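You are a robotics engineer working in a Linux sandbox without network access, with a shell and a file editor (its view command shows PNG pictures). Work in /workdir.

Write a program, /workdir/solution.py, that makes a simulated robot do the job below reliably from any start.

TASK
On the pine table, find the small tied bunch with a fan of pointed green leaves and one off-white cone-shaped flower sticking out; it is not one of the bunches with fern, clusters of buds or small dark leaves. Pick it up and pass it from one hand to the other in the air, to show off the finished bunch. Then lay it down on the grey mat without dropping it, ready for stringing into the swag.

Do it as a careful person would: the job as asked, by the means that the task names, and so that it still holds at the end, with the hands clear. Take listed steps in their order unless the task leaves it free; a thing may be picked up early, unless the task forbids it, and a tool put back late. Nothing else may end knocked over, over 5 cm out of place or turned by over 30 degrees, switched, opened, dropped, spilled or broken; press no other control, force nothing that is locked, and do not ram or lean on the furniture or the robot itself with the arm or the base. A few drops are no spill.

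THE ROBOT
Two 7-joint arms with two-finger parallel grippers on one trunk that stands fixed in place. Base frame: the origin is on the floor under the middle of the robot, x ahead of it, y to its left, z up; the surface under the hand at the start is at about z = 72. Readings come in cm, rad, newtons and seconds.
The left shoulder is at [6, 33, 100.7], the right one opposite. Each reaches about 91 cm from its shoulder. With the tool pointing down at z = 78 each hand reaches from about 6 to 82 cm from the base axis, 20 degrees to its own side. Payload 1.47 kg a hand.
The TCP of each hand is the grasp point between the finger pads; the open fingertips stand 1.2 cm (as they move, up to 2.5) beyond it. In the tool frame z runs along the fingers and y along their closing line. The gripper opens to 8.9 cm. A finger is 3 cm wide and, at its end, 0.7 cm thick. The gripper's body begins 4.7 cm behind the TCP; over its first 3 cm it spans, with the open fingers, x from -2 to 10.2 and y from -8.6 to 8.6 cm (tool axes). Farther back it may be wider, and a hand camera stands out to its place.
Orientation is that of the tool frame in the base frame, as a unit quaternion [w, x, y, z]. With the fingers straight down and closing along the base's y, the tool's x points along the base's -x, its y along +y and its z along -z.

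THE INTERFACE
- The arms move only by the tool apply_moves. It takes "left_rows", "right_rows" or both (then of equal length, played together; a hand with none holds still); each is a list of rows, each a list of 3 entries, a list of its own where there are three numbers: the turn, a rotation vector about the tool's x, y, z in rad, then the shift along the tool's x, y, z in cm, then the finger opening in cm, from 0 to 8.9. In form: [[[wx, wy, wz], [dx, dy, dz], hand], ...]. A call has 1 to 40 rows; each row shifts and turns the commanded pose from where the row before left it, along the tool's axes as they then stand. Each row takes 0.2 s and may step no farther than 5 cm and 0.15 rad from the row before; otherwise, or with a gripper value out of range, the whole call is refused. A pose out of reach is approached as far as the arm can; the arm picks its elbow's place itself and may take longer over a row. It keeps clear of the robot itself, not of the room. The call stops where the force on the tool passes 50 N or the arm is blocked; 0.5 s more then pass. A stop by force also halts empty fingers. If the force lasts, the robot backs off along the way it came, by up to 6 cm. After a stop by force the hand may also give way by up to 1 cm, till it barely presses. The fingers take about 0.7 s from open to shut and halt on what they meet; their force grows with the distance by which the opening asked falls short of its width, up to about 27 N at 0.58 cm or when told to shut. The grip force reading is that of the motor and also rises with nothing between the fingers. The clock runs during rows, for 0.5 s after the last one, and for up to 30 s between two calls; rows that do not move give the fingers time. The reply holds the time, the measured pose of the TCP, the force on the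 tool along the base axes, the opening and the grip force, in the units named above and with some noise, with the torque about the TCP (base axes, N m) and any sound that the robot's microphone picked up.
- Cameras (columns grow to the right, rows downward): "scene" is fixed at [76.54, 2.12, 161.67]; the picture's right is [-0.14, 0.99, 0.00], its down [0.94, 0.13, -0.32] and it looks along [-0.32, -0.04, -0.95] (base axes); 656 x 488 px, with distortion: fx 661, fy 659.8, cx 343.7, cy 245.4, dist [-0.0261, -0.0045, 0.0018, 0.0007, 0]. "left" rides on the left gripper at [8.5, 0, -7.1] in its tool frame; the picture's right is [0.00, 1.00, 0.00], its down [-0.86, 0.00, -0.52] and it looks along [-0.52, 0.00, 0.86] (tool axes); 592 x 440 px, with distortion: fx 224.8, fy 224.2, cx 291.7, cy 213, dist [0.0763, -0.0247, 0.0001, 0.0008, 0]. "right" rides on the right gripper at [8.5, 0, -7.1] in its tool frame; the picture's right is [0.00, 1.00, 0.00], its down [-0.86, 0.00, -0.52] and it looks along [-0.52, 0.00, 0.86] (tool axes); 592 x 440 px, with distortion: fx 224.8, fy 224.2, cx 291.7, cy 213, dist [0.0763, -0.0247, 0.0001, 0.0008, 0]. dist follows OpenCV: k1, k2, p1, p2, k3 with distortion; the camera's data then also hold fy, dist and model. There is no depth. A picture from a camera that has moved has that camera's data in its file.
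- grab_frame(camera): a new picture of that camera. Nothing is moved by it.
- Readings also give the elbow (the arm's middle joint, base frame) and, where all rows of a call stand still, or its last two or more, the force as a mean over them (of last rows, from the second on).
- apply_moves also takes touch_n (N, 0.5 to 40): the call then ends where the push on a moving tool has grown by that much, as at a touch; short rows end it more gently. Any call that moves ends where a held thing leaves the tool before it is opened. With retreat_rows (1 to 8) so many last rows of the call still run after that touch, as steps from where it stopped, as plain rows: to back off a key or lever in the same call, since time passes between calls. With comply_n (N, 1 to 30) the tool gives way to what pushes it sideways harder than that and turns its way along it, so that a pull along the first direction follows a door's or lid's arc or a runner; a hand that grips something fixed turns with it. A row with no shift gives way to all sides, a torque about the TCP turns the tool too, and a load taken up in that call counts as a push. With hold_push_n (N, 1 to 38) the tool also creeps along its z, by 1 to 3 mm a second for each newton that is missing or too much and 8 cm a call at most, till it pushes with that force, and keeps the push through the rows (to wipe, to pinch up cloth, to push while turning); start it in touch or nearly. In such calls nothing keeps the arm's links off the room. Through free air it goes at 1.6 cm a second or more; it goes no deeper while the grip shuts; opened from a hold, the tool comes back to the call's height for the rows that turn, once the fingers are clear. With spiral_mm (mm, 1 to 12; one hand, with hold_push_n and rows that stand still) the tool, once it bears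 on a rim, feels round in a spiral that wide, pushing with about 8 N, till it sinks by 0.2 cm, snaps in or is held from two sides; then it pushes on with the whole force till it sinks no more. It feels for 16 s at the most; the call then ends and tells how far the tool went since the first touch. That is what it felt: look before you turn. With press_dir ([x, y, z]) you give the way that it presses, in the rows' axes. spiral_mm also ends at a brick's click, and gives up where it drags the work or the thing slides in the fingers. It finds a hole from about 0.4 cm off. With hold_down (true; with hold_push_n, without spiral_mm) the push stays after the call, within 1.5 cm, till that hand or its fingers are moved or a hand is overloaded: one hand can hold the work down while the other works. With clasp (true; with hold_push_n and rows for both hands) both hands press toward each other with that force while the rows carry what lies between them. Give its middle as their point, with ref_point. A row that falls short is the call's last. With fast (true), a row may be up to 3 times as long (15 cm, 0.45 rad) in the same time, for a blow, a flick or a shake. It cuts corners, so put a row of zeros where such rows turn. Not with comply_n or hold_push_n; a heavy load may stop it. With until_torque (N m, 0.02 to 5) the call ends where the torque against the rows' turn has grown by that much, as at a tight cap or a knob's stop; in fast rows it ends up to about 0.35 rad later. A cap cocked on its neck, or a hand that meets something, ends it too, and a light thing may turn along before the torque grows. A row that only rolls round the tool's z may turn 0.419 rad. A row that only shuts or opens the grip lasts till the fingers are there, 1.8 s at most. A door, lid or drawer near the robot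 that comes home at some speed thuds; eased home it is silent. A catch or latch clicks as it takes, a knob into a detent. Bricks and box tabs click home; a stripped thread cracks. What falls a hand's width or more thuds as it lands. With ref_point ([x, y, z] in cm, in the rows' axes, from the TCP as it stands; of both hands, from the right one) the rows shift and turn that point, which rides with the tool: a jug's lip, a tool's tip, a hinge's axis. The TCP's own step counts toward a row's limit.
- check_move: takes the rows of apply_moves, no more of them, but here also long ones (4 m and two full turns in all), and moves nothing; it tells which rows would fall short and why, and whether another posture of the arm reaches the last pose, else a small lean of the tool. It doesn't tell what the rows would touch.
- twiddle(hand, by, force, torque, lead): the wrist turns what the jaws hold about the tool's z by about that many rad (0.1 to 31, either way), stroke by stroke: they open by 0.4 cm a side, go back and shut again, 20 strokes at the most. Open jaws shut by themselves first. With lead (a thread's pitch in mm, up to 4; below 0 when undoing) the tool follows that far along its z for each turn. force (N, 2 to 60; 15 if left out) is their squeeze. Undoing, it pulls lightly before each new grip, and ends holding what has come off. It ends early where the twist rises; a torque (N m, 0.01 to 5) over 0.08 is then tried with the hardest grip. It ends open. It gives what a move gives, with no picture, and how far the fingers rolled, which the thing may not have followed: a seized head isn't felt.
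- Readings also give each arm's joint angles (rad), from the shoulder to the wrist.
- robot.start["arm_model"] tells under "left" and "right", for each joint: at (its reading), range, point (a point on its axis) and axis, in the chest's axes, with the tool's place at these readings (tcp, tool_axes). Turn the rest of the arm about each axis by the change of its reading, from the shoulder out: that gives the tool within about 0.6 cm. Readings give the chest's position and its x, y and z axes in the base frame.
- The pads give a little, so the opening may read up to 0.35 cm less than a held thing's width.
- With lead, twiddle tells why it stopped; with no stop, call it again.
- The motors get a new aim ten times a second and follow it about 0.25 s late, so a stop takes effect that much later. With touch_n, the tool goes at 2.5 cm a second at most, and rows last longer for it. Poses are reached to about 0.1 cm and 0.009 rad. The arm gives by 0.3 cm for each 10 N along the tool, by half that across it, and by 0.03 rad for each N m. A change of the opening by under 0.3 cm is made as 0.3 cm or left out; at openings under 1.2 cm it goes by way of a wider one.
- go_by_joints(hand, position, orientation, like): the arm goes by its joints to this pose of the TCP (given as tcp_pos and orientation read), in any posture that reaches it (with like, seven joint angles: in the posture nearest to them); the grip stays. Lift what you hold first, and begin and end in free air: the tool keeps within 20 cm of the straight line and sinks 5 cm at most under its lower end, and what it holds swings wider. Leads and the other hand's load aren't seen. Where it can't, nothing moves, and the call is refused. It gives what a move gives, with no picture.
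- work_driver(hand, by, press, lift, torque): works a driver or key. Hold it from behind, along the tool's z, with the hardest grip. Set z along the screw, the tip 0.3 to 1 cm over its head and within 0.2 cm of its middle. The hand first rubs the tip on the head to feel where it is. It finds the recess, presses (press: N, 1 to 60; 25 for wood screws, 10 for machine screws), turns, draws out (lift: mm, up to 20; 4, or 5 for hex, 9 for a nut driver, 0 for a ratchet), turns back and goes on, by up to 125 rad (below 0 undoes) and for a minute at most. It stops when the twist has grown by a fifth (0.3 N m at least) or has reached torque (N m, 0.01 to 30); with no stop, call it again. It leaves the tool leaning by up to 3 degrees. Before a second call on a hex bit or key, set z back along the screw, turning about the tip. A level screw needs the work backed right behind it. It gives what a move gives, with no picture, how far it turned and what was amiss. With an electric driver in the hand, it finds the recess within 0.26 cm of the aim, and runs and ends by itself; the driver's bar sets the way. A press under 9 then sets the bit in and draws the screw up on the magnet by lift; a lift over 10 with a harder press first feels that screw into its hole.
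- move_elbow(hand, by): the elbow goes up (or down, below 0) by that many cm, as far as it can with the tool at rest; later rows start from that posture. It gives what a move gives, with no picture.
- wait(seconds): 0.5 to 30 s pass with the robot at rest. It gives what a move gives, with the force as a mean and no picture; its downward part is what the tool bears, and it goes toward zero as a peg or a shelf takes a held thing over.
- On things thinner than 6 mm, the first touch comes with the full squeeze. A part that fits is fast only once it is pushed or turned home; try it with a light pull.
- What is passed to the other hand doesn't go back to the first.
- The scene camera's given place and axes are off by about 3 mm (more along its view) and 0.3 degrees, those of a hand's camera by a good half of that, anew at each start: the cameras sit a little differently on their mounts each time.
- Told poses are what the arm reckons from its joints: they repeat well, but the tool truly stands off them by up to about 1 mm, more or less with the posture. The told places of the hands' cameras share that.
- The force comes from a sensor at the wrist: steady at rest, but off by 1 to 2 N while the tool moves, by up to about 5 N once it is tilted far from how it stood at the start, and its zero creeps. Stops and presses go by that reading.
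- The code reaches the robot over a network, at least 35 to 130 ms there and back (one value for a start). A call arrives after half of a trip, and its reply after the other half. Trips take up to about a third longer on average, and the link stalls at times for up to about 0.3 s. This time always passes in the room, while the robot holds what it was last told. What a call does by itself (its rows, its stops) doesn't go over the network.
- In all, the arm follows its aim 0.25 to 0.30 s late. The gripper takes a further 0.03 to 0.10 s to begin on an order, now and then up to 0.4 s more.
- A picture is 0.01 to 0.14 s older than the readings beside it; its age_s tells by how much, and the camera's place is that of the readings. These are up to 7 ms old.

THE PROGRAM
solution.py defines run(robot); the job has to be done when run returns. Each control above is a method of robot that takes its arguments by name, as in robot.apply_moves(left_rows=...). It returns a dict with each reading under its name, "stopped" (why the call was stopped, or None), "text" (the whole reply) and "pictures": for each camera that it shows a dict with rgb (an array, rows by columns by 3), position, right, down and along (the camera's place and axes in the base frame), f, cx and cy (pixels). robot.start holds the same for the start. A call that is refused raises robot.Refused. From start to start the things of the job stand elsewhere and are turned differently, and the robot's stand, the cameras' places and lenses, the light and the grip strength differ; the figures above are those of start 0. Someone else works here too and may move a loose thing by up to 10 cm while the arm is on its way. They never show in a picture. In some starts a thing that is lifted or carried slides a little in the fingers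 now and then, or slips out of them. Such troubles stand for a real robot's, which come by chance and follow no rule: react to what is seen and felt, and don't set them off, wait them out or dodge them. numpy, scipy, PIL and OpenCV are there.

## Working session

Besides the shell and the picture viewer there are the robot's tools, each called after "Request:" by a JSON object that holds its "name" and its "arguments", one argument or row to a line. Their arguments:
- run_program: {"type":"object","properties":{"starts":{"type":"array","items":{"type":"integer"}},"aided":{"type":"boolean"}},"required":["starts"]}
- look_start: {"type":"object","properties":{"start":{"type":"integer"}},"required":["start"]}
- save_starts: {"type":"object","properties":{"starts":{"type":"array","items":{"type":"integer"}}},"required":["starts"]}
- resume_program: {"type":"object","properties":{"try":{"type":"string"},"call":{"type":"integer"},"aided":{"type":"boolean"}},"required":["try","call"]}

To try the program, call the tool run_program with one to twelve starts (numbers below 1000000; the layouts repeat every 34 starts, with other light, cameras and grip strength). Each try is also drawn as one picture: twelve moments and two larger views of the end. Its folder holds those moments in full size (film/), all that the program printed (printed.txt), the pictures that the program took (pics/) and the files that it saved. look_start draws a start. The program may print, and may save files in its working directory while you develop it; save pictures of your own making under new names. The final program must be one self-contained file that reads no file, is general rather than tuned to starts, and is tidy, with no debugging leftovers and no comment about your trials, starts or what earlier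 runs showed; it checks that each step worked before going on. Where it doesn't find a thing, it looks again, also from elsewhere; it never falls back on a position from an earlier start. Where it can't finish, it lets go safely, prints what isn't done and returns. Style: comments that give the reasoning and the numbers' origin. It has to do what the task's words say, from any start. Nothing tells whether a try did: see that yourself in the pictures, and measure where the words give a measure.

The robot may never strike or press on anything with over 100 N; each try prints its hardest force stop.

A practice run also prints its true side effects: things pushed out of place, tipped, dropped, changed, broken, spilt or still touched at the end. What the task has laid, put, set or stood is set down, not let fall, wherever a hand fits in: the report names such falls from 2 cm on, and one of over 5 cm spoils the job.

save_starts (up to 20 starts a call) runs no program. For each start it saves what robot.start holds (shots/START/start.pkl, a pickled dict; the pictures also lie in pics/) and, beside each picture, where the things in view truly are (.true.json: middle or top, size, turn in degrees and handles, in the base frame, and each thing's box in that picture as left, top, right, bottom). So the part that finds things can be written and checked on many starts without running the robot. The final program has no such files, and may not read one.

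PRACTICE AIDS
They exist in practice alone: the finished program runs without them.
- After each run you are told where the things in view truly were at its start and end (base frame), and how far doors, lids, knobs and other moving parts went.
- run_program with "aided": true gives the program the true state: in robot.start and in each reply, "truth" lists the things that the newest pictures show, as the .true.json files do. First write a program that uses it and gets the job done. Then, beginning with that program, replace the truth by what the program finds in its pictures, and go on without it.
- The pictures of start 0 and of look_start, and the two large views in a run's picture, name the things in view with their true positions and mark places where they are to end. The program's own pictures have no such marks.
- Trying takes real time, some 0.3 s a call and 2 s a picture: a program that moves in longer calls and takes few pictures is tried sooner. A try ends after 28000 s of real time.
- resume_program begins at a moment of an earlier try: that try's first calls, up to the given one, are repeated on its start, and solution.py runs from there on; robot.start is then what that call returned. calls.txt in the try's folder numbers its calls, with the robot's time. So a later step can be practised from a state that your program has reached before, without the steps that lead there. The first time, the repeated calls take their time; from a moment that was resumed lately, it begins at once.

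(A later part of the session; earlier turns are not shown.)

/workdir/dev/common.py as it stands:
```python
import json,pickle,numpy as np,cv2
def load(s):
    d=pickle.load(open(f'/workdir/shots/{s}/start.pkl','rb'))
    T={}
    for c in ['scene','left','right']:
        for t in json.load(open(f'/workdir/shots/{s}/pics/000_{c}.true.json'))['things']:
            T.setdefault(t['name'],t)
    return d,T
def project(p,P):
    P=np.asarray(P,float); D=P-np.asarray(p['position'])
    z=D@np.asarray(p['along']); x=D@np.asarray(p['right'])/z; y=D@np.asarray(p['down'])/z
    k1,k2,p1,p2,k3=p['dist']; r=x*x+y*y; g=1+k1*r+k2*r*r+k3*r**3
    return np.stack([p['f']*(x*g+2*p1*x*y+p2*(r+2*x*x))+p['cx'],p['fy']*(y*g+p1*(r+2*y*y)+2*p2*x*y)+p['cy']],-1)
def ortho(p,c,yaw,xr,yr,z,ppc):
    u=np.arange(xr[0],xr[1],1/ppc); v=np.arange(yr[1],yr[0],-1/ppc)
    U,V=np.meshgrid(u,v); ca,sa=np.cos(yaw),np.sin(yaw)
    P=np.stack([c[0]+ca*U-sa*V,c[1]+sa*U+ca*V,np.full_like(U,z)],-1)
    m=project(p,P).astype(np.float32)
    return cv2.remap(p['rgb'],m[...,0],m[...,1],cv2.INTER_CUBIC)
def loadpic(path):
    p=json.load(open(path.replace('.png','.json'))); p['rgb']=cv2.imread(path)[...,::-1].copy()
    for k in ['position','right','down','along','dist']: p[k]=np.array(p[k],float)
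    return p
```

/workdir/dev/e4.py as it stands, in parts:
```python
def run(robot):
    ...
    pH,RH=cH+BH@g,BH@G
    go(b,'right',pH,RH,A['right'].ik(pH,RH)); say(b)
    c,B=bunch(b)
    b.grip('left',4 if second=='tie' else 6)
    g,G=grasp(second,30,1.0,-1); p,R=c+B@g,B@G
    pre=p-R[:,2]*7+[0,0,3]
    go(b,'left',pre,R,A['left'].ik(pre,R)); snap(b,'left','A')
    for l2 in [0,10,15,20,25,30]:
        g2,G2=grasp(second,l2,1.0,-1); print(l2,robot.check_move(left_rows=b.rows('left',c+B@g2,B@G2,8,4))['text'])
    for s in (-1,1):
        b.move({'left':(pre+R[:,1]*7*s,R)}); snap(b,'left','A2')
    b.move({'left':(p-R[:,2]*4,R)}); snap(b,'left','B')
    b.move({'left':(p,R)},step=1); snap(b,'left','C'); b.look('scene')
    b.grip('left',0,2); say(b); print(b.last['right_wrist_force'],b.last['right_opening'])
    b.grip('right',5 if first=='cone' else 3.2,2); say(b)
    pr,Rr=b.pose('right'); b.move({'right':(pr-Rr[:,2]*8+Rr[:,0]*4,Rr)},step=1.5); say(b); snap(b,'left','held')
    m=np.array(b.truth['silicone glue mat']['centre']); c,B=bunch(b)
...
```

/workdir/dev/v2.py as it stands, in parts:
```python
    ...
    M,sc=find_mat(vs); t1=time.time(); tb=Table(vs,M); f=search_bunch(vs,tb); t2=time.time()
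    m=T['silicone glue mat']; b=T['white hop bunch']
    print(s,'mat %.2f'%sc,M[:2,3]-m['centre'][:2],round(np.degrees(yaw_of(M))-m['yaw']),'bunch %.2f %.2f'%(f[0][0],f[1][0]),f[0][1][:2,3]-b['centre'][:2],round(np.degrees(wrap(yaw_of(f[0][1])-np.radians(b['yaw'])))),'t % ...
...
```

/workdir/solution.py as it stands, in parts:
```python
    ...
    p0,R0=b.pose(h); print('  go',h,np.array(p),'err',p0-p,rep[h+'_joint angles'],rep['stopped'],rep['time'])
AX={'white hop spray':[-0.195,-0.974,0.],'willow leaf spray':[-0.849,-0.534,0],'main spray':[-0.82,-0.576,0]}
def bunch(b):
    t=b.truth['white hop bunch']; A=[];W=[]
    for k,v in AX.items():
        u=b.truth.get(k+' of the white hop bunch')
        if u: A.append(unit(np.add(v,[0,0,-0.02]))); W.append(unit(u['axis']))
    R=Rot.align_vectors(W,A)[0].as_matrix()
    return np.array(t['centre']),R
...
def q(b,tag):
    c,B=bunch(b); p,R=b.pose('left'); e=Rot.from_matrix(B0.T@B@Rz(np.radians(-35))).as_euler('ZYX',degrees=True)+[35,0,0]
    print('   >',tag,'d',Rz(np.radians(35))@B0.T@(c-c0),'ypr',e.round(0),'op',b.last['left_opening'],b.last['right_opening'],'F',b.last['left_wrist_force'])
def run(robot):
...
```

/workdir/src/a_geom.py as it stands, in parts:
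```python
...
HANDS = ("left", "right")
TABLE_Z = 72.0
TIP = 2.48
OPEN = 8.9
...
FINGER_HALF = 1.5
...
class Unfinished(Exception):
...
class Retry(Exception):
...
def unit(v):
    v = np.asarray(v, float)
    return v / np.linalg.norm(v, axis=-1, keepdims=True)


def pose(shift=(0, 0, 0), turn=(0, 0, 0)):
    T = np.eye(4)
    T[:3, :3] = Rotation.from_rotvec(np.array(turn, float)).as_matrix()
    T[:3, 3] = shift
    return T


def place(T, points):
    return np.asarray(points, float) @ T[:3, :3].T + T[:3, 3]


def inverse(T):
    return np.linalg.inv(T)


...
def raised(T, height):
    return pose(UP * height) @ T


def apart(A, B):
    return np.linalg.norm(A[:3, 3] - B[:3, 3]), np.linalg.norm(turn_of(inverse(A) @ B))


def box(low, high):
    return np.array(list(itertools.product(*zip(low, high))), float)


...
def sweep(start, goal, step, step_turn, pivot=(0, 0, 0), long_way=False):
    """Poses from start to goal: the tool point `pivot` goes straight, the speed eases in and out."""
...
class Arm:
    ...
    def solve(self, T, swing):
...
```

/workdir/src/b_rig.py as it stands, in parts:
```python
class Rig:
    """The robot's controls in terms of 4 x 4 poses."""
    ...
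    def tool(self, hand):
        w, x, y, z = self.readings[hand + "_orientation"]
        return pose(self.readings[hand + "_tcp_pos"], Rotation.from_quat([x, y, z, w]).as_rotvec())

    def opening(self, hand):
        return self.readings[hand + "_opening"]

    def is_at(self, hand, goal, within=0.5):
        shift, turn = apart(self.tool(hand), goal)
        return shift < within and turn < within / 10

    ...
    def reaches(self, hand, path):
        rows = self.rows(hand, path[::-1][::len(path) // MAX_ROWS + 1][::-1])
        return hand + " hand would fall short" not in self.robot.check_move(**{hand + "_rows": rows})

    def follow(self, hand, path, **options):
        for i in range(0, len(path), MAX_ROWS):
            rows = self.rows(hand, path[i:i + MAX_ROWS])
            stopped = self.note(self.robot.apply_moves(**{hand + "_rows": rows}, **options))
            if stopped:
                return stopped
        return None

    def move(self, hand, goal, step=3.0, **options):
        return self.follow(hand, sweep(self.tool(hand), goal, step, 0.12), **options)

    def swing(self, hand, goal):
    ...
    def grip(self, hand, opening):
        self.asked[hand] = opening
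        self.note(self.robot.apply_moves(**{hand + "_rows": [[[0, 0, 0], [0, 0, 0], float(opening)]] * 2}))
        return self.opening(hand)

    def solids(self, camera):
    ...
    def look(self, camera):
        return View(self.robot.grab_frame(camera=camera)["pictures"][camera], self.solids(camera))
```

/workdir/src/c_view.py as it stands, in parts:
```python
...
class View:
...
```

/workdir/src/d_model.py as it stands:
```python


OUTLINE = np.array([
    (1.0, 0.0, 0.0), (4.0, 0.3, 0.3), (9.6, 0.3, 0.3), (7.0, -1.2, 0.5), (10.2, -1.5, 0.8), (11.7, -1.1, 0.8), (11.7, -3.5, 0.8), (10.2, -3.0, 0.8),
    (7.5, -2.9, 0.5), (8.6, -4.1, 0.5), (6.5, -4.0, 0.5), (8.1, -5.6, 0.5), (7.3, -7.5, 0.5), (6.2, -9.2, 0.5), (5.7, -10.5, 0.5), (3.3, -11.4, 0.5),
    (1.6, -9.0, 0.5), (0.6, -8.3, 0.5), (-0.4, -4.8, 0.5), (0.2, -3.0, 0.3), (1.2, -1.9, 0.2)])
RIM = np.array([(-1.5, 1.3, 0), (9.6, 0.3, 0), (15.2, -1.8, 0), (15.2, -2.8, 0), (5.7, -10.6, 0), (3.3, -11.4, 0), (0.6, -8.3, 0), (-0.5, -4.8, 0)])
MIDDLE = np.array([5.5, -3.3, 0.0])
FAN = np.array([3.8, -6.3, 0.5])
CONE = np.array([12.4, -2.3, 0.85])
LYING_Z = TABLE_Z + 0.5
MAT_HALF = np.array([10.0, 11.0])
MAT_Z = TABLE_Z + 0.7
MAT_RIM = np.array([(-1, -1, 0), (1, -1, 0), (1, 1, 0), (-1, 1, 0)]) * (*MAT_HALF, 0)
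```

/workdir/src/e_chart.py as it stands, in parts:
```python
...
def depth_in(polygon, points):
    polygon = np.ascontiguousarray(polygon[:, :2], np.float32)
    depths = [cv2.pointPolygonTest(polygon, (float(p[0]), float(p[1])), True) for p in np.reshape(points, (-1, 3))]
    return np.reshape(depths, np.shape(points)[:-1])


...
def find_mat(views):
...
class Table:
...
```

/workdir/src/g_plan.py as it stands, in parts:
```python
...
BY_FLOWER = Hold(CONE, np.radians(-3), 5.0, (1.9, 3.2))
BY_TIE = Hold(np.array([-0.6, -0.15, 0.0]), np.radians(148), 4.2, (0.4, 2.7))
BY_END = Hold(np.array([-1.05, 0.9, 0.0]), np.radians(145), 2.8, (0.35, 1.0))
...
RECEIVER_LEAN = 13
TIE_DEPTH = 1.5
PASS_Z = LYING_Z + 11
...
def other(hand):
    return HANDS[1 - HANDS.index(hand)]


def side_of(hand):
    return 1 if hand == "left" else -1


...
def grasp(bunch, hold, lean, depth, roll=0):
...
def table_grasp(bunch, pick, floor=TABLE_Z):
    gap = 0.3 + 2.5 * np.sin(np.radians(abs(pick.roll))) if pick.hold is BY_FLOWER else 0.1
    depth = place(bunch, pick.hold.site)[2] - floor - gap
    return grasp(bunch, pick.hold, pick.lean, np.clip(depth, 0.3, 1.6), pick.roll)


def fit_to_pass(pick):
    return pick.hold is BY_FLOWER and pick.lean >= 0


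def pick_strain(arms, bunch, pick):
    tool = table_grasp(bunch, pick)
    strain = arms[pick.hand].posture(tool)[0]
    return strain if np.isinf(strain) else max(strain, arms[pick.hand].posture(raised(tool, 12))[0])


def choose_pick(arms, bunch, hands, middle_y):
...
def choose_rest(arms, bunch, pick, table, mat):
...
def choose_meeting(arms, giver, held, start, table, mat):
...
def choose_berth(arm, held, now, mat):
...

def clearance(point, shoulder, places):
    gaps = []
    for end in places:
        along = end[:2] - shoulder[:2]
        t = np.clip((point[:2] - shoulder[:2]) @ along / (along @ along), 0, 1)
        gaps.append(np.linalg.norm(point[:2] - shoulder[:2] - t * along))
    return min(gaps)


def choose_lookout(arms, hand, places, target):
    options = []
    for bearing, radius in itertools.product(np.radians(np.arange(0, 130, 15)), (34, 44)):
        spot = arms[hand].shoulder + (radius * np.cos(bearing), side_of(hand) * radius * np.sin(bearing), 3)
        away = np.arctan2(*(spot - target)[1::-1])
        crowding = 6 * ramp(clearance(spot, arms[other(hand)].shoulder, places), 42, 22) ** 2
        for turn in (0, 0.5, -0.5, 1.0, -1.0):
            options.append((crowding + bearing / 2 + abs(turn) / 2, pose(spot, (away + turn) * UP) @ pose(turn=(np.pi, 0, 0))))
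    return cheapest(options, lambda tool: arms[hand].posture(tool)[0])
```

```bash
cd /workdir; cat > src/h_job.py <<'E'


CAMERAS = ("scene", "left", "right")


class Job:
    def __init__(self, robot):
        self.rig = Rig(robot)
        self.hands = HANDS
        self.passed = self.laid = False
        self.holder = self.held = self.width = None
        self.mat = self.table = None

    def do(self):
        rig = self.rig
        views = [View(rig.robot.start["pictures"][camera], rig.solids(camera)) for camera in CAMERAS]
        for _ in range(10):
            try:
                bunch = self.locate(views)
                if self.laid and self.lies_on_mat(bunch):
                    return
                self.laid = False
                pick = self.pick_up(bunch)
                if pick.hold is BY_END or not (self.passed or fit_to_pass(pick)):
                    self.bring_nearer(pick)
                else:
                    if not self.passed:
                        self.pass_over()
                    self.lay_down()
            except Retry as trouble:
                print("Trying again:", trouble)
                self.let_go()
            views = self.look_round()
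        raise Unfinished("too many tries failed")

    def look_round(self):
        return [self.rig.look(camera) for camera in CAMERAS]

    def more_views(self, views):
        yield views
        for spot in ((25, 62), (52, 22), (62, 45), (70, 12), (32, 12)):
            for hand in HANDS:
                tool = pose((spot[0], side_of(hand) * max(spot[1], 20), 106)) @ pose(turn=(0, np.pi, 0))
                self.rig.grip(hand, OPEN)
                self.rig.swing(hand, tool)
            views = views[-6:] + self.look_round()
            yield views

    def locate(self, views):
        for views in self.more_views(views):
            mat, score = find_mat(views)
            if score < 0.6:
                continue
            self.mat = mat
            self.table = self.table or Table(views, mat)
            bunch = find_bunch(views, self.table, mat)
            if bunch is not None:
                return bunch
        raise Unfinished("the mat isn't to be seen" if self.mat is None else "the bunch isn't to be seen on the table")

    def lies_on_mat(self, bunch):
        return depth_in(place(self.mat, MAT_RIM), place(bunch, RIM)).min() > -0.5

    def stand_aside(self, hand, places, always=False):
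        rig = self.rig
        if always or clearance(rig.tool(hand)[:3, 3], rig.arms[other(hand)].shoulder, places) < 36:
            rig.asked[hand] = OPEN
            self.travel(hand, choose_lookout(rig.arms, hand, places, self.mat[:3, 3]))

    def travel(self, hand, goal):
        rig = self.rig
        if rig.swing(hand, goal):
            return
        rig.move(hand, raised(rig.tool(hand), max(0, 100 - rig.tool(hand)[2, 3])))
        if not rig.swing(hand, goal):
            rig.move(hand, raised(goal, 5))
            rig.move(hand, goal)
        if not rig.is_at(hand, goal, 3):
            raise Retry(f"the {hand} hand didn't get where it was sent")

    def pick_up(self, bunch):
        rig, pick = self.rig, None
        for _ in range(4):
            last, pick = pick, choose_pick(rig.arms, bunch, self.hands, self.mat[1, 3])
            if pick is None:
                raise Unfinished("the bunch is out of reach")
            hand = pick.hand
            if last and last.hand != hand or not last:
                self.stand_aside(other(hand), [bunch[:3, 3], place(bunch, CONE), place(bunch, MIDDLE) * (1, 0, 1), self.mat[:3, 3] * (1, 0, 1)])
            rig.grip(hand, OPEN)
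            self.travel(hand, raised(table_grasp(bunch, pick), 12))
            views = [rig.look(hand)]
            planned, bunch = bunch, fit_lying(views, bunch, self.mat)
            if bunch is None:
                bunch = self.locate(views + [rig.look("scene"), rig.look(other(hand))])
                continue
            if moved(planned, bunch) > 3 or np.isinf(pick_strain(rig.arms, bunch, pick)):
                continue
            rig.move(hand, raised(table_grasp(bunch, pick), 5))
            planned, bunch = bunch, fit_lying([rig.look(hand)], bunch, self.mat)
            if bunch is None or moved(planned, bunch) > 1.5:
                raise Retry("the bunch has been moved")
            self.take(pick, bunch)
            return pick
        raise Retry("the bunch couldn't be fixed in the pictures")

    def take(self, pick, bunch):
        rig, hand = self.rig, pick.hand
        tool = table_grasp(bunch, pick)
        rig.asked[hand] = pick.hold.opening
        rig.move(hand, raised(tool, 3.5), 0.7)
        touched = rig.move(hand, tool if pick.hold is BY_FLOWER else raised(tool, -0.5), 0.4 if pick.hold is BY_FLOWER else 0.15, touch_n=3)
        if touched:
            rig.move(hand, raised(rig.tool(hand), 0.25 if pick.hold is BY_FLOWER else 0.1))
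        if apart(rig.tool(hand), tool)[0] > 1.3:
            raise Retry("the fingers didn't get down beside the bunch")
        self.close_on(hand, pick.hold, bunch)
        self.laid = False
        self.check_hold(rig.move(hand, raised(rig.tool(hand), 4 if pick.hold is BY_FLOWER else 1.5), 1.0))

    def close_on(self, hand, hold, bunch):
        width = self.rig.grip(hand, 0)
        if not hold.widths[0] < width < hold.widths[1]:
            self.rig.grip(hand, hold.opening)
            raise Retry(f"the {hand} fingers closed to {width} cm, which isn't the part aimed at")
        self.holder, self.width, self.held = hand, width, inverse(self.rig.tool(hand)) @ bunch

    def bunch(self):
        return self.rig.tool(self.holder) @ self.held

    def check_hold(self, stopped=None):
        if self.rig.opening(self.holder) < 0.25 or "left the tool" in (stopped or ""):
            self.holder = None
            raise Retry("the bunch slipped out of the fingers")
        if stopped:
            raise Retry(stopped)

    def carry(self, goal):
        rig, hand = self.rig, self.holder
        tool, arm = goal @ inverse(self.held), rig.arms[hand]
        for long_way in (False, True):
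            path = sweep(rig.tool(hand), tool, 3.5, 0.13, place(self.held, MIDDLE), long_way)
            postures = [arm.solve(step, 0) for step in path]
            rolls = [rig.readings[hand + "_joint angles"][6]] + [q[6] for q in postures if q is not None]
            if np.abs(np.diff(rolls)).max(initial=0) < 3 and rig.reaches(hand, path):
                self.check_hold(rig.follow(hand, path))
                break
        if not rig.is_at(hand, tool):
            self.check_hold(rig.move(hand, raised(rig.tool(hand), max(0, PASS_Z - self.bunch()[2, 3]))))
            arrived = rig.swing(hand, raised(tool, max(0, PASS_Z - goal[2, 3])))
            self.check_hold(rig.move(hand, tool) if arrived else "the arm found no way with the bunch")

    def bring_nearer(self, pick):
        bunch = self.bunch()
        down = raised(bunch, LYING_Z - bunch[2, 3])
        rest = choose_rest(self.rig.arms, down, pick, self.table, self.mat)
        if rest is None:
            raise Unfinished("there is no free place where the bunch can be taken by its flower")
        self.hands = (pick.hand,)
        self.carry(raised(rest, bunch[2, 3] - LYING_Z))
        self.set_down()

    def pass_over(self):
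        rig, giver, receiver = self.rig, self.holder, other(self.holder)
        meeting = choose_meeting(rig.arms, giver, self.held, self.bunch(), self.table, self.mat)
        if meeting is None:
            raise Unfinished("there is no place where the hands can meet")
        self.stand_aside(receiver, [meeting[:3, 3], place(meeting, CONE)])
        self.carry(meeting)
        for _ in range(4):
            if self.receive(receiver, meeting):
                break
        else:
            raise Retry("the other hand got no hold of the tie")
        rig.grip(giver, 3.4)
        rig.grip(giver, 5.5)
        self.check_hold()
        rig.move(giver, rig.tool(giver) @ pose((3, 0, -4)), 1.5)
        rig.move(giver, raised(rig.tool(giver) @ pose((6, 0, 0)), 5))
        self.check_hold()
        self.passed, self.hands = True, (receiver,)

    def receive(self, hand, meeting):
        rig, views = self.rig, []
        rig.grip(hand, OPEN)
        for aside in (6, -6):
            above = raised(grasp(self.bunch(), BY_TIE, RECEIVER_LEAN, TIE_DEPTH) @ pose((0, aside, 0)), 11)
            if apart(rig.tool(hand), above)[0] > 18:
                self.travel(hand, raised(above @ pose((8, 0, 0)), 4))
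            rig.move(hand, above)
            self.check_hold()
            views.append(rig.look(hand))
        if not self.measure_held(views):
            return False
        if moved(self.bunch(), meeting) > 3:
            rig.move(hand, raised(rig.tool(hand) @ pose((5, 0, 0)), 3))
            self.carry(meeting)
            return False
        planned = self.bunch()
        rig.move(hand, grasp(planned, BY_TIE, RECEIVER_LEAN, TIE_DEPTH) @ pose((0, 0, -5)))
        if not self.measure_held([rig.look(hand)]) or moved(planned, self.bunch()) > 1:
            return False
        bunch = self.bunch()
        tool = grasp(bunch, BY_TIE, RECEIVER_LEAN, TIE_DEPTH)
        rig.asked[hand] = BY_TIE.opening
        rig.move(hand, tool @ pose((0, 0, -3.5)), 0.5)
        stopped = rig.move(hand, tool, 0.5, touch_n=3)
        self.check_hold()
        try:
            if not stopped and rig.is_at(hand, tool, 0.3):
                self.close_on(hand, BY_TIE, bunch)
                return True
        except Retry as trouble:
            print("Trying again:", trouble)
        rig.move(hand, rig.tool(hand) @ pose((0, 0, -6)), 1.5)
        return False

    def measure_held(self, views):
        tool = self.rig.tool(self.holder)
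        bunch = fit_held(views, self.bunch(), tool)
        if bunch is not None:
            self.held = inverse(tool) @ bunch
        return bunch is not None

    def lay_down(self):
        rig, hand = self.rig, self.holder
        self.stand_aside(other(hand), [self.mat[:3, 3], rig.tool(hand)[:3, 3], self.mat[:3, 3] * (1, 0, 1)], always=True)
        for _ in range(4):
            self.check_hold()
            views = self.look_round()
            self.measure_held(views)
            mat, score = find_mat(views)
            if score > 0.5:
                self.mat = mat
            berth = choose_berth(rig.arms[hand], self.held, self.bunch(), self.mat)
            if berth is None:
                raise Unfinished("the mat is out of reach")
            hover = raised(berth, 5)
            arrived = moved(self.bunch(), hover) < 1.5
            self.carry(hover)
            if arrived:
                break
        self.set_down()
        self.laid = True
        self.stand_aside(hand, [self.mat[:3, 3] * (1, 0, 1)], always=True)

    def set_down(self):
        rig, hand = self.rig, self.holder
        tips = place(rig.tool(hand), box((-FINGER_HALF, -2, TIP), (FINGER_HALF, 2, TIP)))
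        lowest = min(tips[:, 2].min(), place(self.bunch(), RIM)[:, 2].min() - 0.5)
        floor = raised(rig.tool(hand), TABLE_Z - 0.6 - tips[:, 2].min())
        self.check_hold(rig.move(hand, raised(rig.tool(hand), min(0, MAT_Z + 1.2 - lowest)), 1.2))
        touch = np.inf
        for _ in range(4):
            rig.move(hand, floor, 0.2, touch_n=1.5)
            self.check_hold()
            last, touch = touch, rig.tool(hand)[2, 3]
            rig.move(hand, raised(rig.tool(hand), 0.25))
            if abs(last - touch) < 0.25:
                break
        self.holder = None
        rig.grip(hand, self.width + 1.2)
        rig.move(hand, raised(rig.tool(hand), 3), 0.7)
        rig.move(hand, raised(rig.tool(hand), 9))

    def let_go(self):
        rig = self.rig
        if self.holder:
            self.set_down()
        for hand in HANDS:
            height = 92 - rig.tool(hand)[2, 3]
            if height > 0:
                rig.move(hand, raised(rig.tool(hand), height), 2)
            rig.grip(hand, OPEN)


def moved(a, b):
    return np.linalg.norm(place(a, RIM) - place(b, RIM), axis=-1).max()


def run(robot):
    job = Job(robot)
    try:
        job.do()
        print("Done: the bunch was passed from hand to hand and lies on the mat.")
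    except Unfinished as reason:
        job.let_go()
        print("Not done:", reason)
E
cat > dev/logwrap.py <<'E'


# ---------------- development logging (not part of the final program) ----------------
import pickle, traceback
np.set_printoptions(precision=2, suppress=True, linewidth=200)
_T, _LOG, _AX = {}, [], {'white hop spray': [-0.195, -0.974, -0.02], 'willow leaf spray': [-0.849, -0.534, -0.02], 'main spray': [-0.82, -0.576, -0.02]}
def _note(rep):
    tr = rep.get('truth')
    for t in tr or []: _T[t['name']] = t
def _true():
    if 'white hop bunch' not in _T: return None
    A, W = [], []
    for k, v in _AX.items():
        u = _T.get(k + ' of the white hop bunch')
        if u: A.append(unit(v)); W.append(unit(u['axis']))
    T = np.eye(4); T[:3, :3] = Rotation.align_vectors(W, A)[0].as_matrix(); T[:3, 3] = _T['white hop bunch']['centre']
    return T
def _show(D):
    return 'd%s rpy%s' % (D[:3, 3], Rotation.from_matrix(D[:3, :3]).as_euler('xyz', degrees=True).round(0))
class _Spy:
    def __init__(s, robot): s._r = robot; s.start = robot.start; s.Refused = robot.Refused; s.job = None; s.n = 0; s.last = None; s.mat = None; _note(robot.start)
    def __getattr__(s, name):
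        f = getattr(s._r, name)
        def call(**kw):
            try: rep = f(**kw)
            except s.Refused as e:
                print('   REFUSED', name, e); raise
            s.n += 1; _note(rep); B = _true(); j = s.job
            who = '/'.join(fr.name for fr in traceback.extract_stack() if fr.filename.endswith('solution.py') and fr.name not in ('run', 'do', 'call', '<listcomp>', 'follow', '_run0'))
            if name == 'grab_frame':
                p = dict(rep['pictures'][kw['camera']]); p.pop('rgb')
                _LOG.append(dict(n=s.n, cam=kw['camera'], pic=p, who=who, readings={k: v for k, v in j.rig.readings.items() if k.startswith(('left_', 'right_'))}, true=B, holder=j.holder, held=j.held,
                                 mat=_T.get('silicone glue mat'), now=[_T.get(k + ' of the white hop bunch', {}).get('now') for k in _AX]))
            elif name == 'check_move':
                if 'every row' not in rep['text']: print('   check', rep['text'][:200])
            else:
                hand = kw.get('hand') or ('left' if 'left_rows' in kw else 'right')
                line = '%3d %5.1f %s %-34s %s op %.2f/%.2f' % (s.n, rep['time'], hand[0], who, np.array(rep[hand + '_tcp_pos']), rep['left_opening'], rep['right_opening'])
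                if B is not None:
                    if j.holder:
                        w, x, y, z = rep[j.holder + '_orientation']; G = pose(rep[j.holder + '_tcp_pos'], Rotation.from_quat([x, y, z, w]).as_rotvec())
                        H = inverse(G) @ B
                        if s.last is not None and s.last[0] == j.holder and moved(s.last[1], H) > 0.45: line += ' SLID ' + _show(inverse(s.last[1]) @ H)
                        s.last = (j.holder, H)
                    else:
                        if s.last is not None and s.last[0] is None and moved(s.last[1], B) > 0.45: line += ' MOVED ' + _show(inverse(s.last[1]) @ B)
                        s.last = (None, B)
                    m = _T.get('silicone glue mat')
                    if m:
                        if s.mat is not None and np.linalg.norm(np.subtract(m['centre'], s.mat)) > 0.35: line += ' MAT %s' % np.subtract(m['centre'], s.mat)
                        s.mat = m['centre']
                if rep['stopped']: line += ' STOP ' + rep['stopped'][:90]
                print(line)
            return rep
        return call
_run0, _init0 = run, Job.__init__
def _init(self, robot):
    robot.job = self; _init0(self, robot)
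Job.__init__ = _init
def run(robot):
    try: _run0(_Spy(robot))
    finally: pickle.dump(dict(log=_LOG, start={k: v for k, v in robot.start.items() if k != 'pictures'}), open('log.pkl', 'wb'))
E
cat > dev/aided_fit.py <<'E'


def find_bunch(views, table, mat): return _true()
def fit_lying(views, guess, mat): return _true()
def fit_held(views, guess, tool): return _true()
E
cat > dev/mk.sh <<'E'
#!/bin/bash
cd /workdir
case $1 in
 aided) cat src/a_geom.py src/b_rig.py src/c_view.py src/d_model.py src/e_chart.py dev/aided_fit.py src/g_plan.py src/h_job.py dev/logwrap.py > solution.py;;
 log) cat src/[a-h]_*.py dev/logwrap.py $2 > solution.py;;
 final) cat src/[a-h]_*.py > solution.py;;
esac
python -m py_compile solution.py
E
chmod +x dev/mk.sh; dev/mk.sh aided
```

```text
(no output)
```

Request:
{"name": "run_program", "arguments": {
  "starts": [0,3],
  "aided": true
}}

```text
start 0: the program ran to its end; ended at 65 s after 52 calls; force stops 0; side effects: none; picture: runs/008_start0/film.png
truly, at the start (base frame, cm): white hop bunch middle [69.0, -19.9, 72.5], turned 157.0 degrees; silicone glue mat middle [54.5, 19.1, 72.6], turned 135.0 degrees; white hop spray of the white hop bunch middle [61.5, -14.6, 73.2], turned to -1.1 degrees (shut 0.0, open 30.0); short piece of twine middle [51.2, -7.3, 72.1]; willow leaf spray of the white hop bunch middle [67.5, -14.1, 73.0], turned to 0.1 degrees (shut 0.0, open 30.0); main spray of the white hop bunch middle [68.2, -14.3, 72.4], turned to 0.4 degrees (shut 0.0, open 30.0); short fern sprig middle [67.2, -3.5, 72.2], turned 135.0 degrees; dark eucalyptus bunch middle [66.8, 25.0, 73.4], turned 135.0 degrees; dark eucalyptus spray of the dark eucalyptus bunch middle [70.1, 28.1, 73.6], turned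 to -2.0 degrees (shut 0.0, open 30.0); twine offcut middle [78.1, -6.7, 72.1]; wire nippers middle [84.0, -29.1, 72.5], turned 108.0 degrees; main spray of the dark eucalyptus bunch middle [72.3, 30.5, 72.9], turned to -0.0 degrees (shut 0.0, open 30.0)
truly, at the end (base frame, cm): white hop bunch middle [55.0, 23.1, 73.4], turned -84.0 degrees; silicone glue mat middle [54.6, 19.1, 72.6], turned 135.0 degrees; main spray of the white hop bunch middle [50.5, 19.8, 73.0], turned to 0.4 degrees (shut 0.0, open 30.0); willow leaf spray of the white hop bunch middle [50.6, 19.1, 73.6], turned to -0.1 degrees (shut 0.0, open 30.0); white hop spray of the white hop bunch middle [53.9, 14.1, 73.7], turned to -0.9 degrees (shut 0.0, open 30.0)
truly, parts that move: white hop spray of the white hop bunch turns from 0 (shut) to 30 (open) degrees: -1.1 at the start, -2.6 to 2 on the way, -0.9 at the end; willow leaf spray of the white hop bunch turns from 0 (shut) to 30 (open) degrees: 0.1 at the start, -2.3 to 0.1 on the way, -0.1 at the end; main spray of the white hop bunch turns from 0 (shut) to 30 (open) degrees: 0.4 at the start, -1.3 to 0.4 on the way, 0.4 at the end; dark eucalyptus spray of the dark eucalyptus bunch turns from 0 (shut) to 30 (open) degrees: -2 at the start, -2 to -2 on the way, -2 at the end; main spray of the dark eucalyptus bunch turns from 0 (shut) to 30 (open) degrees: -0 at the start, -0 to -0 on the way, -0 at the end; nippers handle turns from 0 (shut) to 10 (open) degrees: -0 at the start, -0 to -0 on the way, -0 at the end; second white bud spray of the snowberry bunch turns from 0 (shut) to 30 (open) degrees: -3.8 at the start, -3.8 to -3.8 on the way, -3.8 at the end; white bud spray of the snowberry bunch turns from 0 (shut) to 30 (open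) degrees: 0.5 at the start, 0.5 to 0.5 on the way, 0.5 at the end
nd 0.105 rad; another posture of the arm reaches the last pose)
 12  20.4 r pass_over/carry/move               [ 58.22 -12.81  86.04] op 8.87/2.60
 13  25.5 r pass_over/carry/swing              [62.13 -6.91 85.96] op 8.87/2.60
 14  26.2 r pass_over/carry/move               [62.21 -7.06 86.05] op 8.87/2.60
 15  27.2 l pass_over/receive/grip             [ 38.85  41.87 103.67] op 8.87/2.60
 16  30.0 l pass_over/receive/travel/swing     [70.6  11.57 98.03] op 8.87/2.60
 17  31.5 l pass_over/receive/move             [67.79  4.49 95.9 ] op 8.87/2.60
 19  33.3 l pass_over/receive/move             [56.71  9.06 95.8 ] op 8.87/2.60
 21  35.0 l pass_over/receive/move             [62.59  7.44 89.7 ] op 8.87/2.60
 23  36.6 l pass_over/receive/move             [62.48  7.37 88.26] op 4.20/2.60
 24  39.2 l pass_over/receive/move             [62.16  6.75 84.8 ] op 4.20/2.60
 25  40.3 l pass_over/receive/close_on/grip    [62.16  6.78 84.79] op 2.19/2.60
 26  41.5 r pass_over/grip                     [62.18 -7.04 86.05] op 2.19/3.43
 27  42.6 r pass_over/grip                     [62.19 -7.04 86.05] op 2.19/5.53
 28  44.4 r pass_over/move                     [ 62.56 -10.68  89.43] op 2.19/5.53
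 29  46.0 r pass_over/move                     [ 63.22 -16.52  93.42] op 2.19/5.53
 30  47.9 r lay_down/stand_aside/travel/swing  [ 38.83 -41.8  103.71] op 2.19/5.53
 35  50.8 l lay_down/carry                     [55.12 23.94 79.01] op 2.19/5.53
 40  52.4 l lay_down/carry                     [54.69 23.97 78.88] op 2.19/5.53
 41  53.4 l lay_down/set_down/move             [54.7  23.98 76.7 ] op 2.19/5.53
 42  55.7 l lay_down/set_down/move             [54.71 24.   75.59] op 2.19/5.53 STOP stopped in row 9 (left hand): the force on the tool changed by as much as was asked; the c
 43  56.5 l lay_down/set_down/move             [54.7  23.97 75.82] op 2.19/5.53
 44  57.9 l lay_down/set_down/move             [54.69 24.   75.59] op 2.19/5.53 STOP stopped in row 4 (left hand): the force on the tool changed by as much as was asked; the c
 45  58.6 l lay_down/set_down/move             [54.69 23.98 75.79] op 2.19/5.53
 46  59.8 l lay_down/set_down/grip             [54.68 23.98 75.79] op 3.37/5.53
 47  61.8 l lay_down/set_down/move             [54.66 23.98 78.82] op 3.37/5.53
 48  63.3 l lay_down/set_down/move             [54.69 23.94 87.85] op 3.37/5.53
 49  65.0 l lay_down/stand_aside/travel/swing  [ 38.86  41.88 103.68] op 3.37/5.53
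Done: the bunch was passed from hand to hand and lies on the mat.

start 3: the program ran to its end; ended at 69 s after 50 calls; force stops 0; side effects: none; picture: runs/008_start3/film.png
truly, at the start (base frame, cm): white hop bunch middle [40.0, 6.8, 72.5], turned -128.0 degrees; silicone glue mat middle [54.5, 26.2, 72.6], turned 135.0 degrees; short piece of twine middle [51.2, -0.2, 72.1]; short fern sprig middle [67.2, 3.5, 72.2], turned 135.0 degrees; twine offcut middle [78.1, 0.4, 72.1]; wire nippers middle [84.0, -22.1, 72.5], turned 108.0 degrees; dark eucalyptus bunch middle [66.8, 32.0, 73.4], turned 135.0 degrees; dark eucalyptus spray of the dark eucalyptus bunch middle [70.1, 35.2, 73.6], turned to -2.0 degrees (shut 0.0, open 30.0); nippers handle middle [86.9, -22.0, 72.6], turned to -0.0 degrees (shut 0.0, open 10.0); main spray of the dark eucalyptus bunch middle [72.3, 37.6, 72.9], turned to -0.0 degrees (shut 0.0, open 30.0); white hop spray of the white hop bunch middle [33.0, 1.0, 73.0], turned to -1.6 degrees (shut 0.0, open 30.0); willow leaf spray of the white hop bunch middle [34.1, 7.0, 73.0], turned to 0.2 degrees (shut 0.0, open 30.0); main spray of the white hop bunch middle [34.5, 7.6, 72.4], turned to 0.9 degrees (shut 0.0, open 30.0); snowberry bunch middle [93.8, -2.3, 73.0], turned 135.0 degrees; second white bud spray of the snowberry bunch middle [97.0, 0.0, 74.3], turned to -3.8 degrees (shut 0.0, open 30.0); white bud spray of the snowberry bunch middle [97.5, -2.6, 73.9], turned to 0.5 degrees (shut 0.0, open 30.0)
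truly, at the end (base frame, cm): white hop bunch middle [54.5, 21.6, 73.1], turned 95.0 degrees; silicone glue mat middle [54.5, 26.2, 72.6], turned 135.0 degrees
truly, parts that move: dark eucalyptus spray of the dark eucalyptus bunch turns from 0 (shut) to 30 (open) degrees: -2 at the start, -2 to -2 on the way, -2 at the end; nippers handle turns from 0 (shut) to 10 (open) degrees: -0 at the start, -0 to -0 on the way, -0 at the end; main spray of the dark eucalyptus bunch turns from 0 (shut) to 30 (open) degrees: -0 at the start, -0 to -0 on the way, -0 at the end; white hop spray of the white hop bunch turns from 0 (shut) to 30 (open) degrees: -1.6 at the start, -2.7 to 2.3 on the way, -1 at the end; willow leaf spray of the white hop bunch turns from 0 (shut) to 30 (open) degrees: 0.2 at the start, -2.3 to 0.2 on the way, -0.1 at the end; main spray of the white hop bunch turns from 0 (shut) to 30 (open) degrees: 0.9 at the start, -1.3 to 0.9 on the way, 0.4 at the end; second white bud spray of the snowberry bunch turns from 0 (shut) to 30 (open) degrees: -3.8 at the start, -3.8 to -3.8 on the way, -3.8 at the end; white bud spray of the snowberry bunch turns from 0 (shut) to 30 (open) degrees: 0.5 at the start, 0.5 to 0.5 on the way, 0.5 at the end
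.6 l pick_up/take/move                  [30.15 -1.71 74.95] op 5.02/8.89
  9  19.0 l pick_up/take/close_on/grip         [30.15 -1.72 74.97] op 2.62/8.89
 10  20.7 l pick_up/take/move                  [30.09 -1.75 78.99] op 2.62/8.89
 12  28.0 l pass_over/carry                    [53.93 15.05 86.09] op 2.62/8.89
 13  29.0 r pass_over/receive/grip             [ 48.51 -44.38 103.71] op 2.62/8.89
 14  31.1 r pass_over/receive/travel/swing     [45.22 -3.63 97.91] op 2.62/8.89
 15  32.7 r pass_over/receive/move             [48.19  3.64 95.81] op 2.62/8.89
 17  34.7 r pass_over/receive/move             [59.24 -1.23 95.63] op 2.62/8.89
 19  36.4 r pass_over/receive/move             [53.34  0.48 89.72] op 2.62/8.89
 21  38.2 r pass_over/receive/move             [53.46  0.78 88.11] op 2.62/4.14
 22  40.5 r pass_over/receive/move             [53.71  1.25 84.7 ] op 2.62/4.14
 23  41.7 r pass_over/receive/close_on/grip    [53.78  1.21 84.7 ] op 2.62/2.24
 24  42.9 l pass_over/grip                     [53.92 15.06 86.11] op 3.34/2.24
 25  44.3 l pass_over/grip                     [53.92 15.06 86.11] op 5.47/2.24
 26  46.0 l pass_over/move                     [53.53 18.69 89.57] op 5.47/2.24
 27  47.6 l pass_over/move                     [52.84 24.57 93.53] op 5.47/2.24
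 28  49.9 l lay_down/stand_aside/travel/swing  [ 37.03  64.19 103.74] op 5.47/2.20
 33  52.9 r lay_down/carry                     [54.68 20.73 78.99] op 5.47/2.20
 38  54.5 r lay_down/carry                     [54.85 20.76 79.06] op 5.47/2.20
 39  56.1 r lay_down/set_down/move             [54.75 20.71 76.64] op 5.47/2.20
 40  58.6 r lay_down/set_down/move             [54.9  20.8  75.35] op 5.47/2.20 STOP stopped in row 10 (right hand): the force on the tool changed by as much as was asked; the
 41  59.4 r lay_down/set_down/move             [54.89 20.77 75.55] op 5.47/2.20
 42  60.7 r lay_down/set_down/move             [54.89 20.8  75.34] op 5.47/2.20 STOP stopped in row 4 (right hand): the force on the tool changed by as much as was asked; the 
 43  61.5 r lay_down/set_down/move             [54.86 20.74 75.51] op 5.47/2.20
 44  62.7 r lay_down/set_down/grip             [54.85 20.77 75.61] op 5.47/3.50
 45  64.6 r lay_down/set_down/move             [54.85 20.8  78.57] op 5.47/3.50
 46  66.2 r lay_down/set_down/move             [54.95 20.76 87.57] op 5.47/3.50
 47  68.6 r lay_down/stand_aside/travel/swing  [ 38.78 -41.85 103.67] op 5.47/3.50
Done: the bunch was passed from hand to hand and lies on the mat.
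```

```bash
cd /workdir; head -16 runs/008_start0/printed.txt; python - <<'E'
s=open('dev/logwrap.py').read()
s=s.replace("def _note(rep):","_F = open('trace.txt', 'w'); _print = print\ndef print(*a):\n    _print(*a, file=_F, flush=True)\n    if str(a[0]).startswith(('Not done', 'Trying')): _print(*a)\ndef _note(rep):")
s=s.replace("' STOP ' + rep['stopped'][:90]","' STOP ' + rep['stopped'].split('): ')[-1][:50]")
open('dev/logwrap.py','w').write(s)
E
dev/mk.sh aided
```

```text
  1   6.2 l pick_up/stand_aside/travel/swing   [ 38.84  41.87 103.66] op 8.87/8.87
  2   7.2 r pick_up/grip                       [ 51.05 -21.35  99.09] op 8.87/8.87
  3   9.5 r pick_up/travel/swing               [ 58.2  -12.77  86.99] op 8.87/8.87
  5  11.2 r pick_up/move                       [ 58.33 -12.84  80.04] op 8.87/8.87
  7  12.8 r pick_up/take/move                  [ 58.18 -12.78  78.49] op 8.87/5.00
  8  15.6 r pick_up/take/move                  [ 58.18 -12.88  74.99] op 8.87/5.00
  9  16.9 r pick_up/take/close_on/grip         [ 58.19 -12.81  75.  ] op 8.87/2.60
 10  18.7 r pick_up/take/move                  [ 58.18 -12.85  78.98] op 8.87/2.60
   check right hand would fall short: row 16, 17, 18, 19, 21 (row 16: the arm is stretched; short by 0.7 cm and 0.105 rad; another posture of the arm reaches the last pose)
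 12  20.4 r pass_over/carry/move               [ 58.22 -12.81  86.04] op 8.87/2.60
 13  25.5 r pass_over/carry/swing              [62.13 -6.91 85.96] op 8.87/2.60
 14  26.2 r pass_over/carry/move               [62.21 -7.06 86.05] op 8.87/2.60
 15  27.2 l pass_over/receive/grip             [ 38.85  41.87 103.67] op 8.87/2.60
 16  30.0 l pass_over/receive/travel/swing     [70.6  11.57 98.03] op 8.87/2.60
 17  31.5 l pass_over/receive/move             [67.79  4.49 95.9 ] op 8.87/2.60
 19  33.3 l pass_over/receive/move             [56.71  9.06 95.8 ] op 8.87/2.60
```

View /workdir/runs/008_start0/film.png

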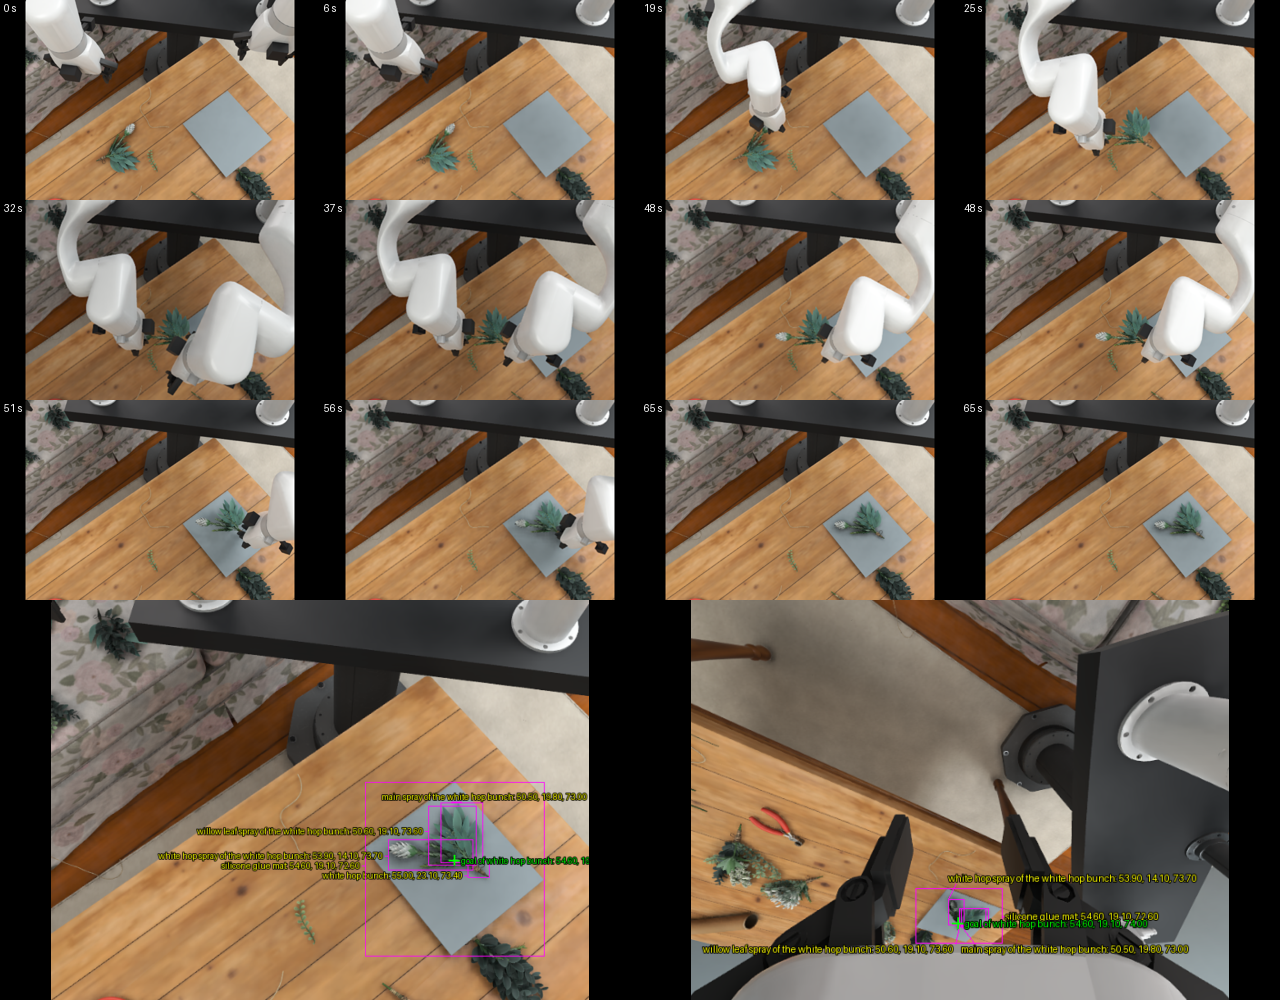

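```bash
cd /workdir; python - <<'E'
s=open('src/h_job.py').read()
old=s[s.index("        tool, arm = goal @ inverse(self.held), rig.arms[hand]"):s.index("        if not rig.is_at(hand, tool):")]
new='''        tool = goal @ inverse(self.held)
        for path in carry_paths(rig.arms[hand], rig.tool(hand), rig.readings[hand + "_joint angles"], tool, place(self.held, MIDDLE)):
            if rig.reaches(hand, path):
                self.check_hold(rig.follow(hand, path))
                break
'''
s=s.replace(old,new)
open('src/h_job.py','w').write(s)
s=open('src/g_plan.py').read()
s=s.replace("def clearance(",'''def carry_paths(arm, start, joints, goal, pivot):
    for bend, long_way in itertools.product((0, 4, 8, 12, -5), (False, True)):
        path = sweep(start, goal, 3.2, 0.13, pivot, long_way)
        if bend and len(path) < 2 * abs(bend):
            continue
        for i, step in enumerate(path):
            step[:2, 3] += bend * np.sin(np.pi * (i + 1) / len(path)) ** 2 * unit(arm.shoulder[:2] - step[:2, 3])
        postures = [arm.solve(step, 0) for step in path[1::2]]
        if all(q is not None and q[3] > 0.5 for q in postures) and (np.abs(np.diff([q[6] for q in [joints] + postures])) < 3).all():
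            yield path


def clearance(''')
s=s.replace("pose(spot, (away + turn) * UP) @ pose(turn=(np.pi, 0, 0))))","pose(spot, away * UP) @ pose(turn=(0, 0.6, 0)) @ pose(turn=turn * UP) @ pose(turn=(np.pi, 0, 0))))")
s=s.replace("(34, 44)","(38, 48)")
open('src/g_plan.py','w').write(s)
E
python dev/t3.py 0 3 7 11 | cut -c100-; dev/mk.sh aided
cat > dev/tr.sh <<'E'
#!/bin/bash
# noteworthy lines of the traces of run $1
for d in $(ls -d /workdir/runs/$1_start* | sort -V); do echo "== $(basename $d) $(tail -1 $d/trace.txt | cut -c1-40)"; grep -E "SLID|MOVED|MAT|Trying|Not done|REFUSED|check|carry/swing|STOP|FIT|bring_nearer/carry" $d/trace.txt | grep -vE "set_down/move.*STOP the force on the tool changed" | cut -c1-190; done
E
chmod +x dev/tr.sh
```

```text
.1] rim 2.1 0.1s [ 42.7  42.9 103.7] [ 44.  -33.  103.7]
 rim 2.0 0.1s [ 42.7 -42.8 103.7] [ 39.9  67.  103.7]
-4.1] rim 2.0 0.1s [ -6.4 -79.4 103.7] [ 44.   33.  103.7]
1.6] rim 2.1 0.1s [ 44.   33.  103.7] [ 32.9 -59.9 103.7]
```

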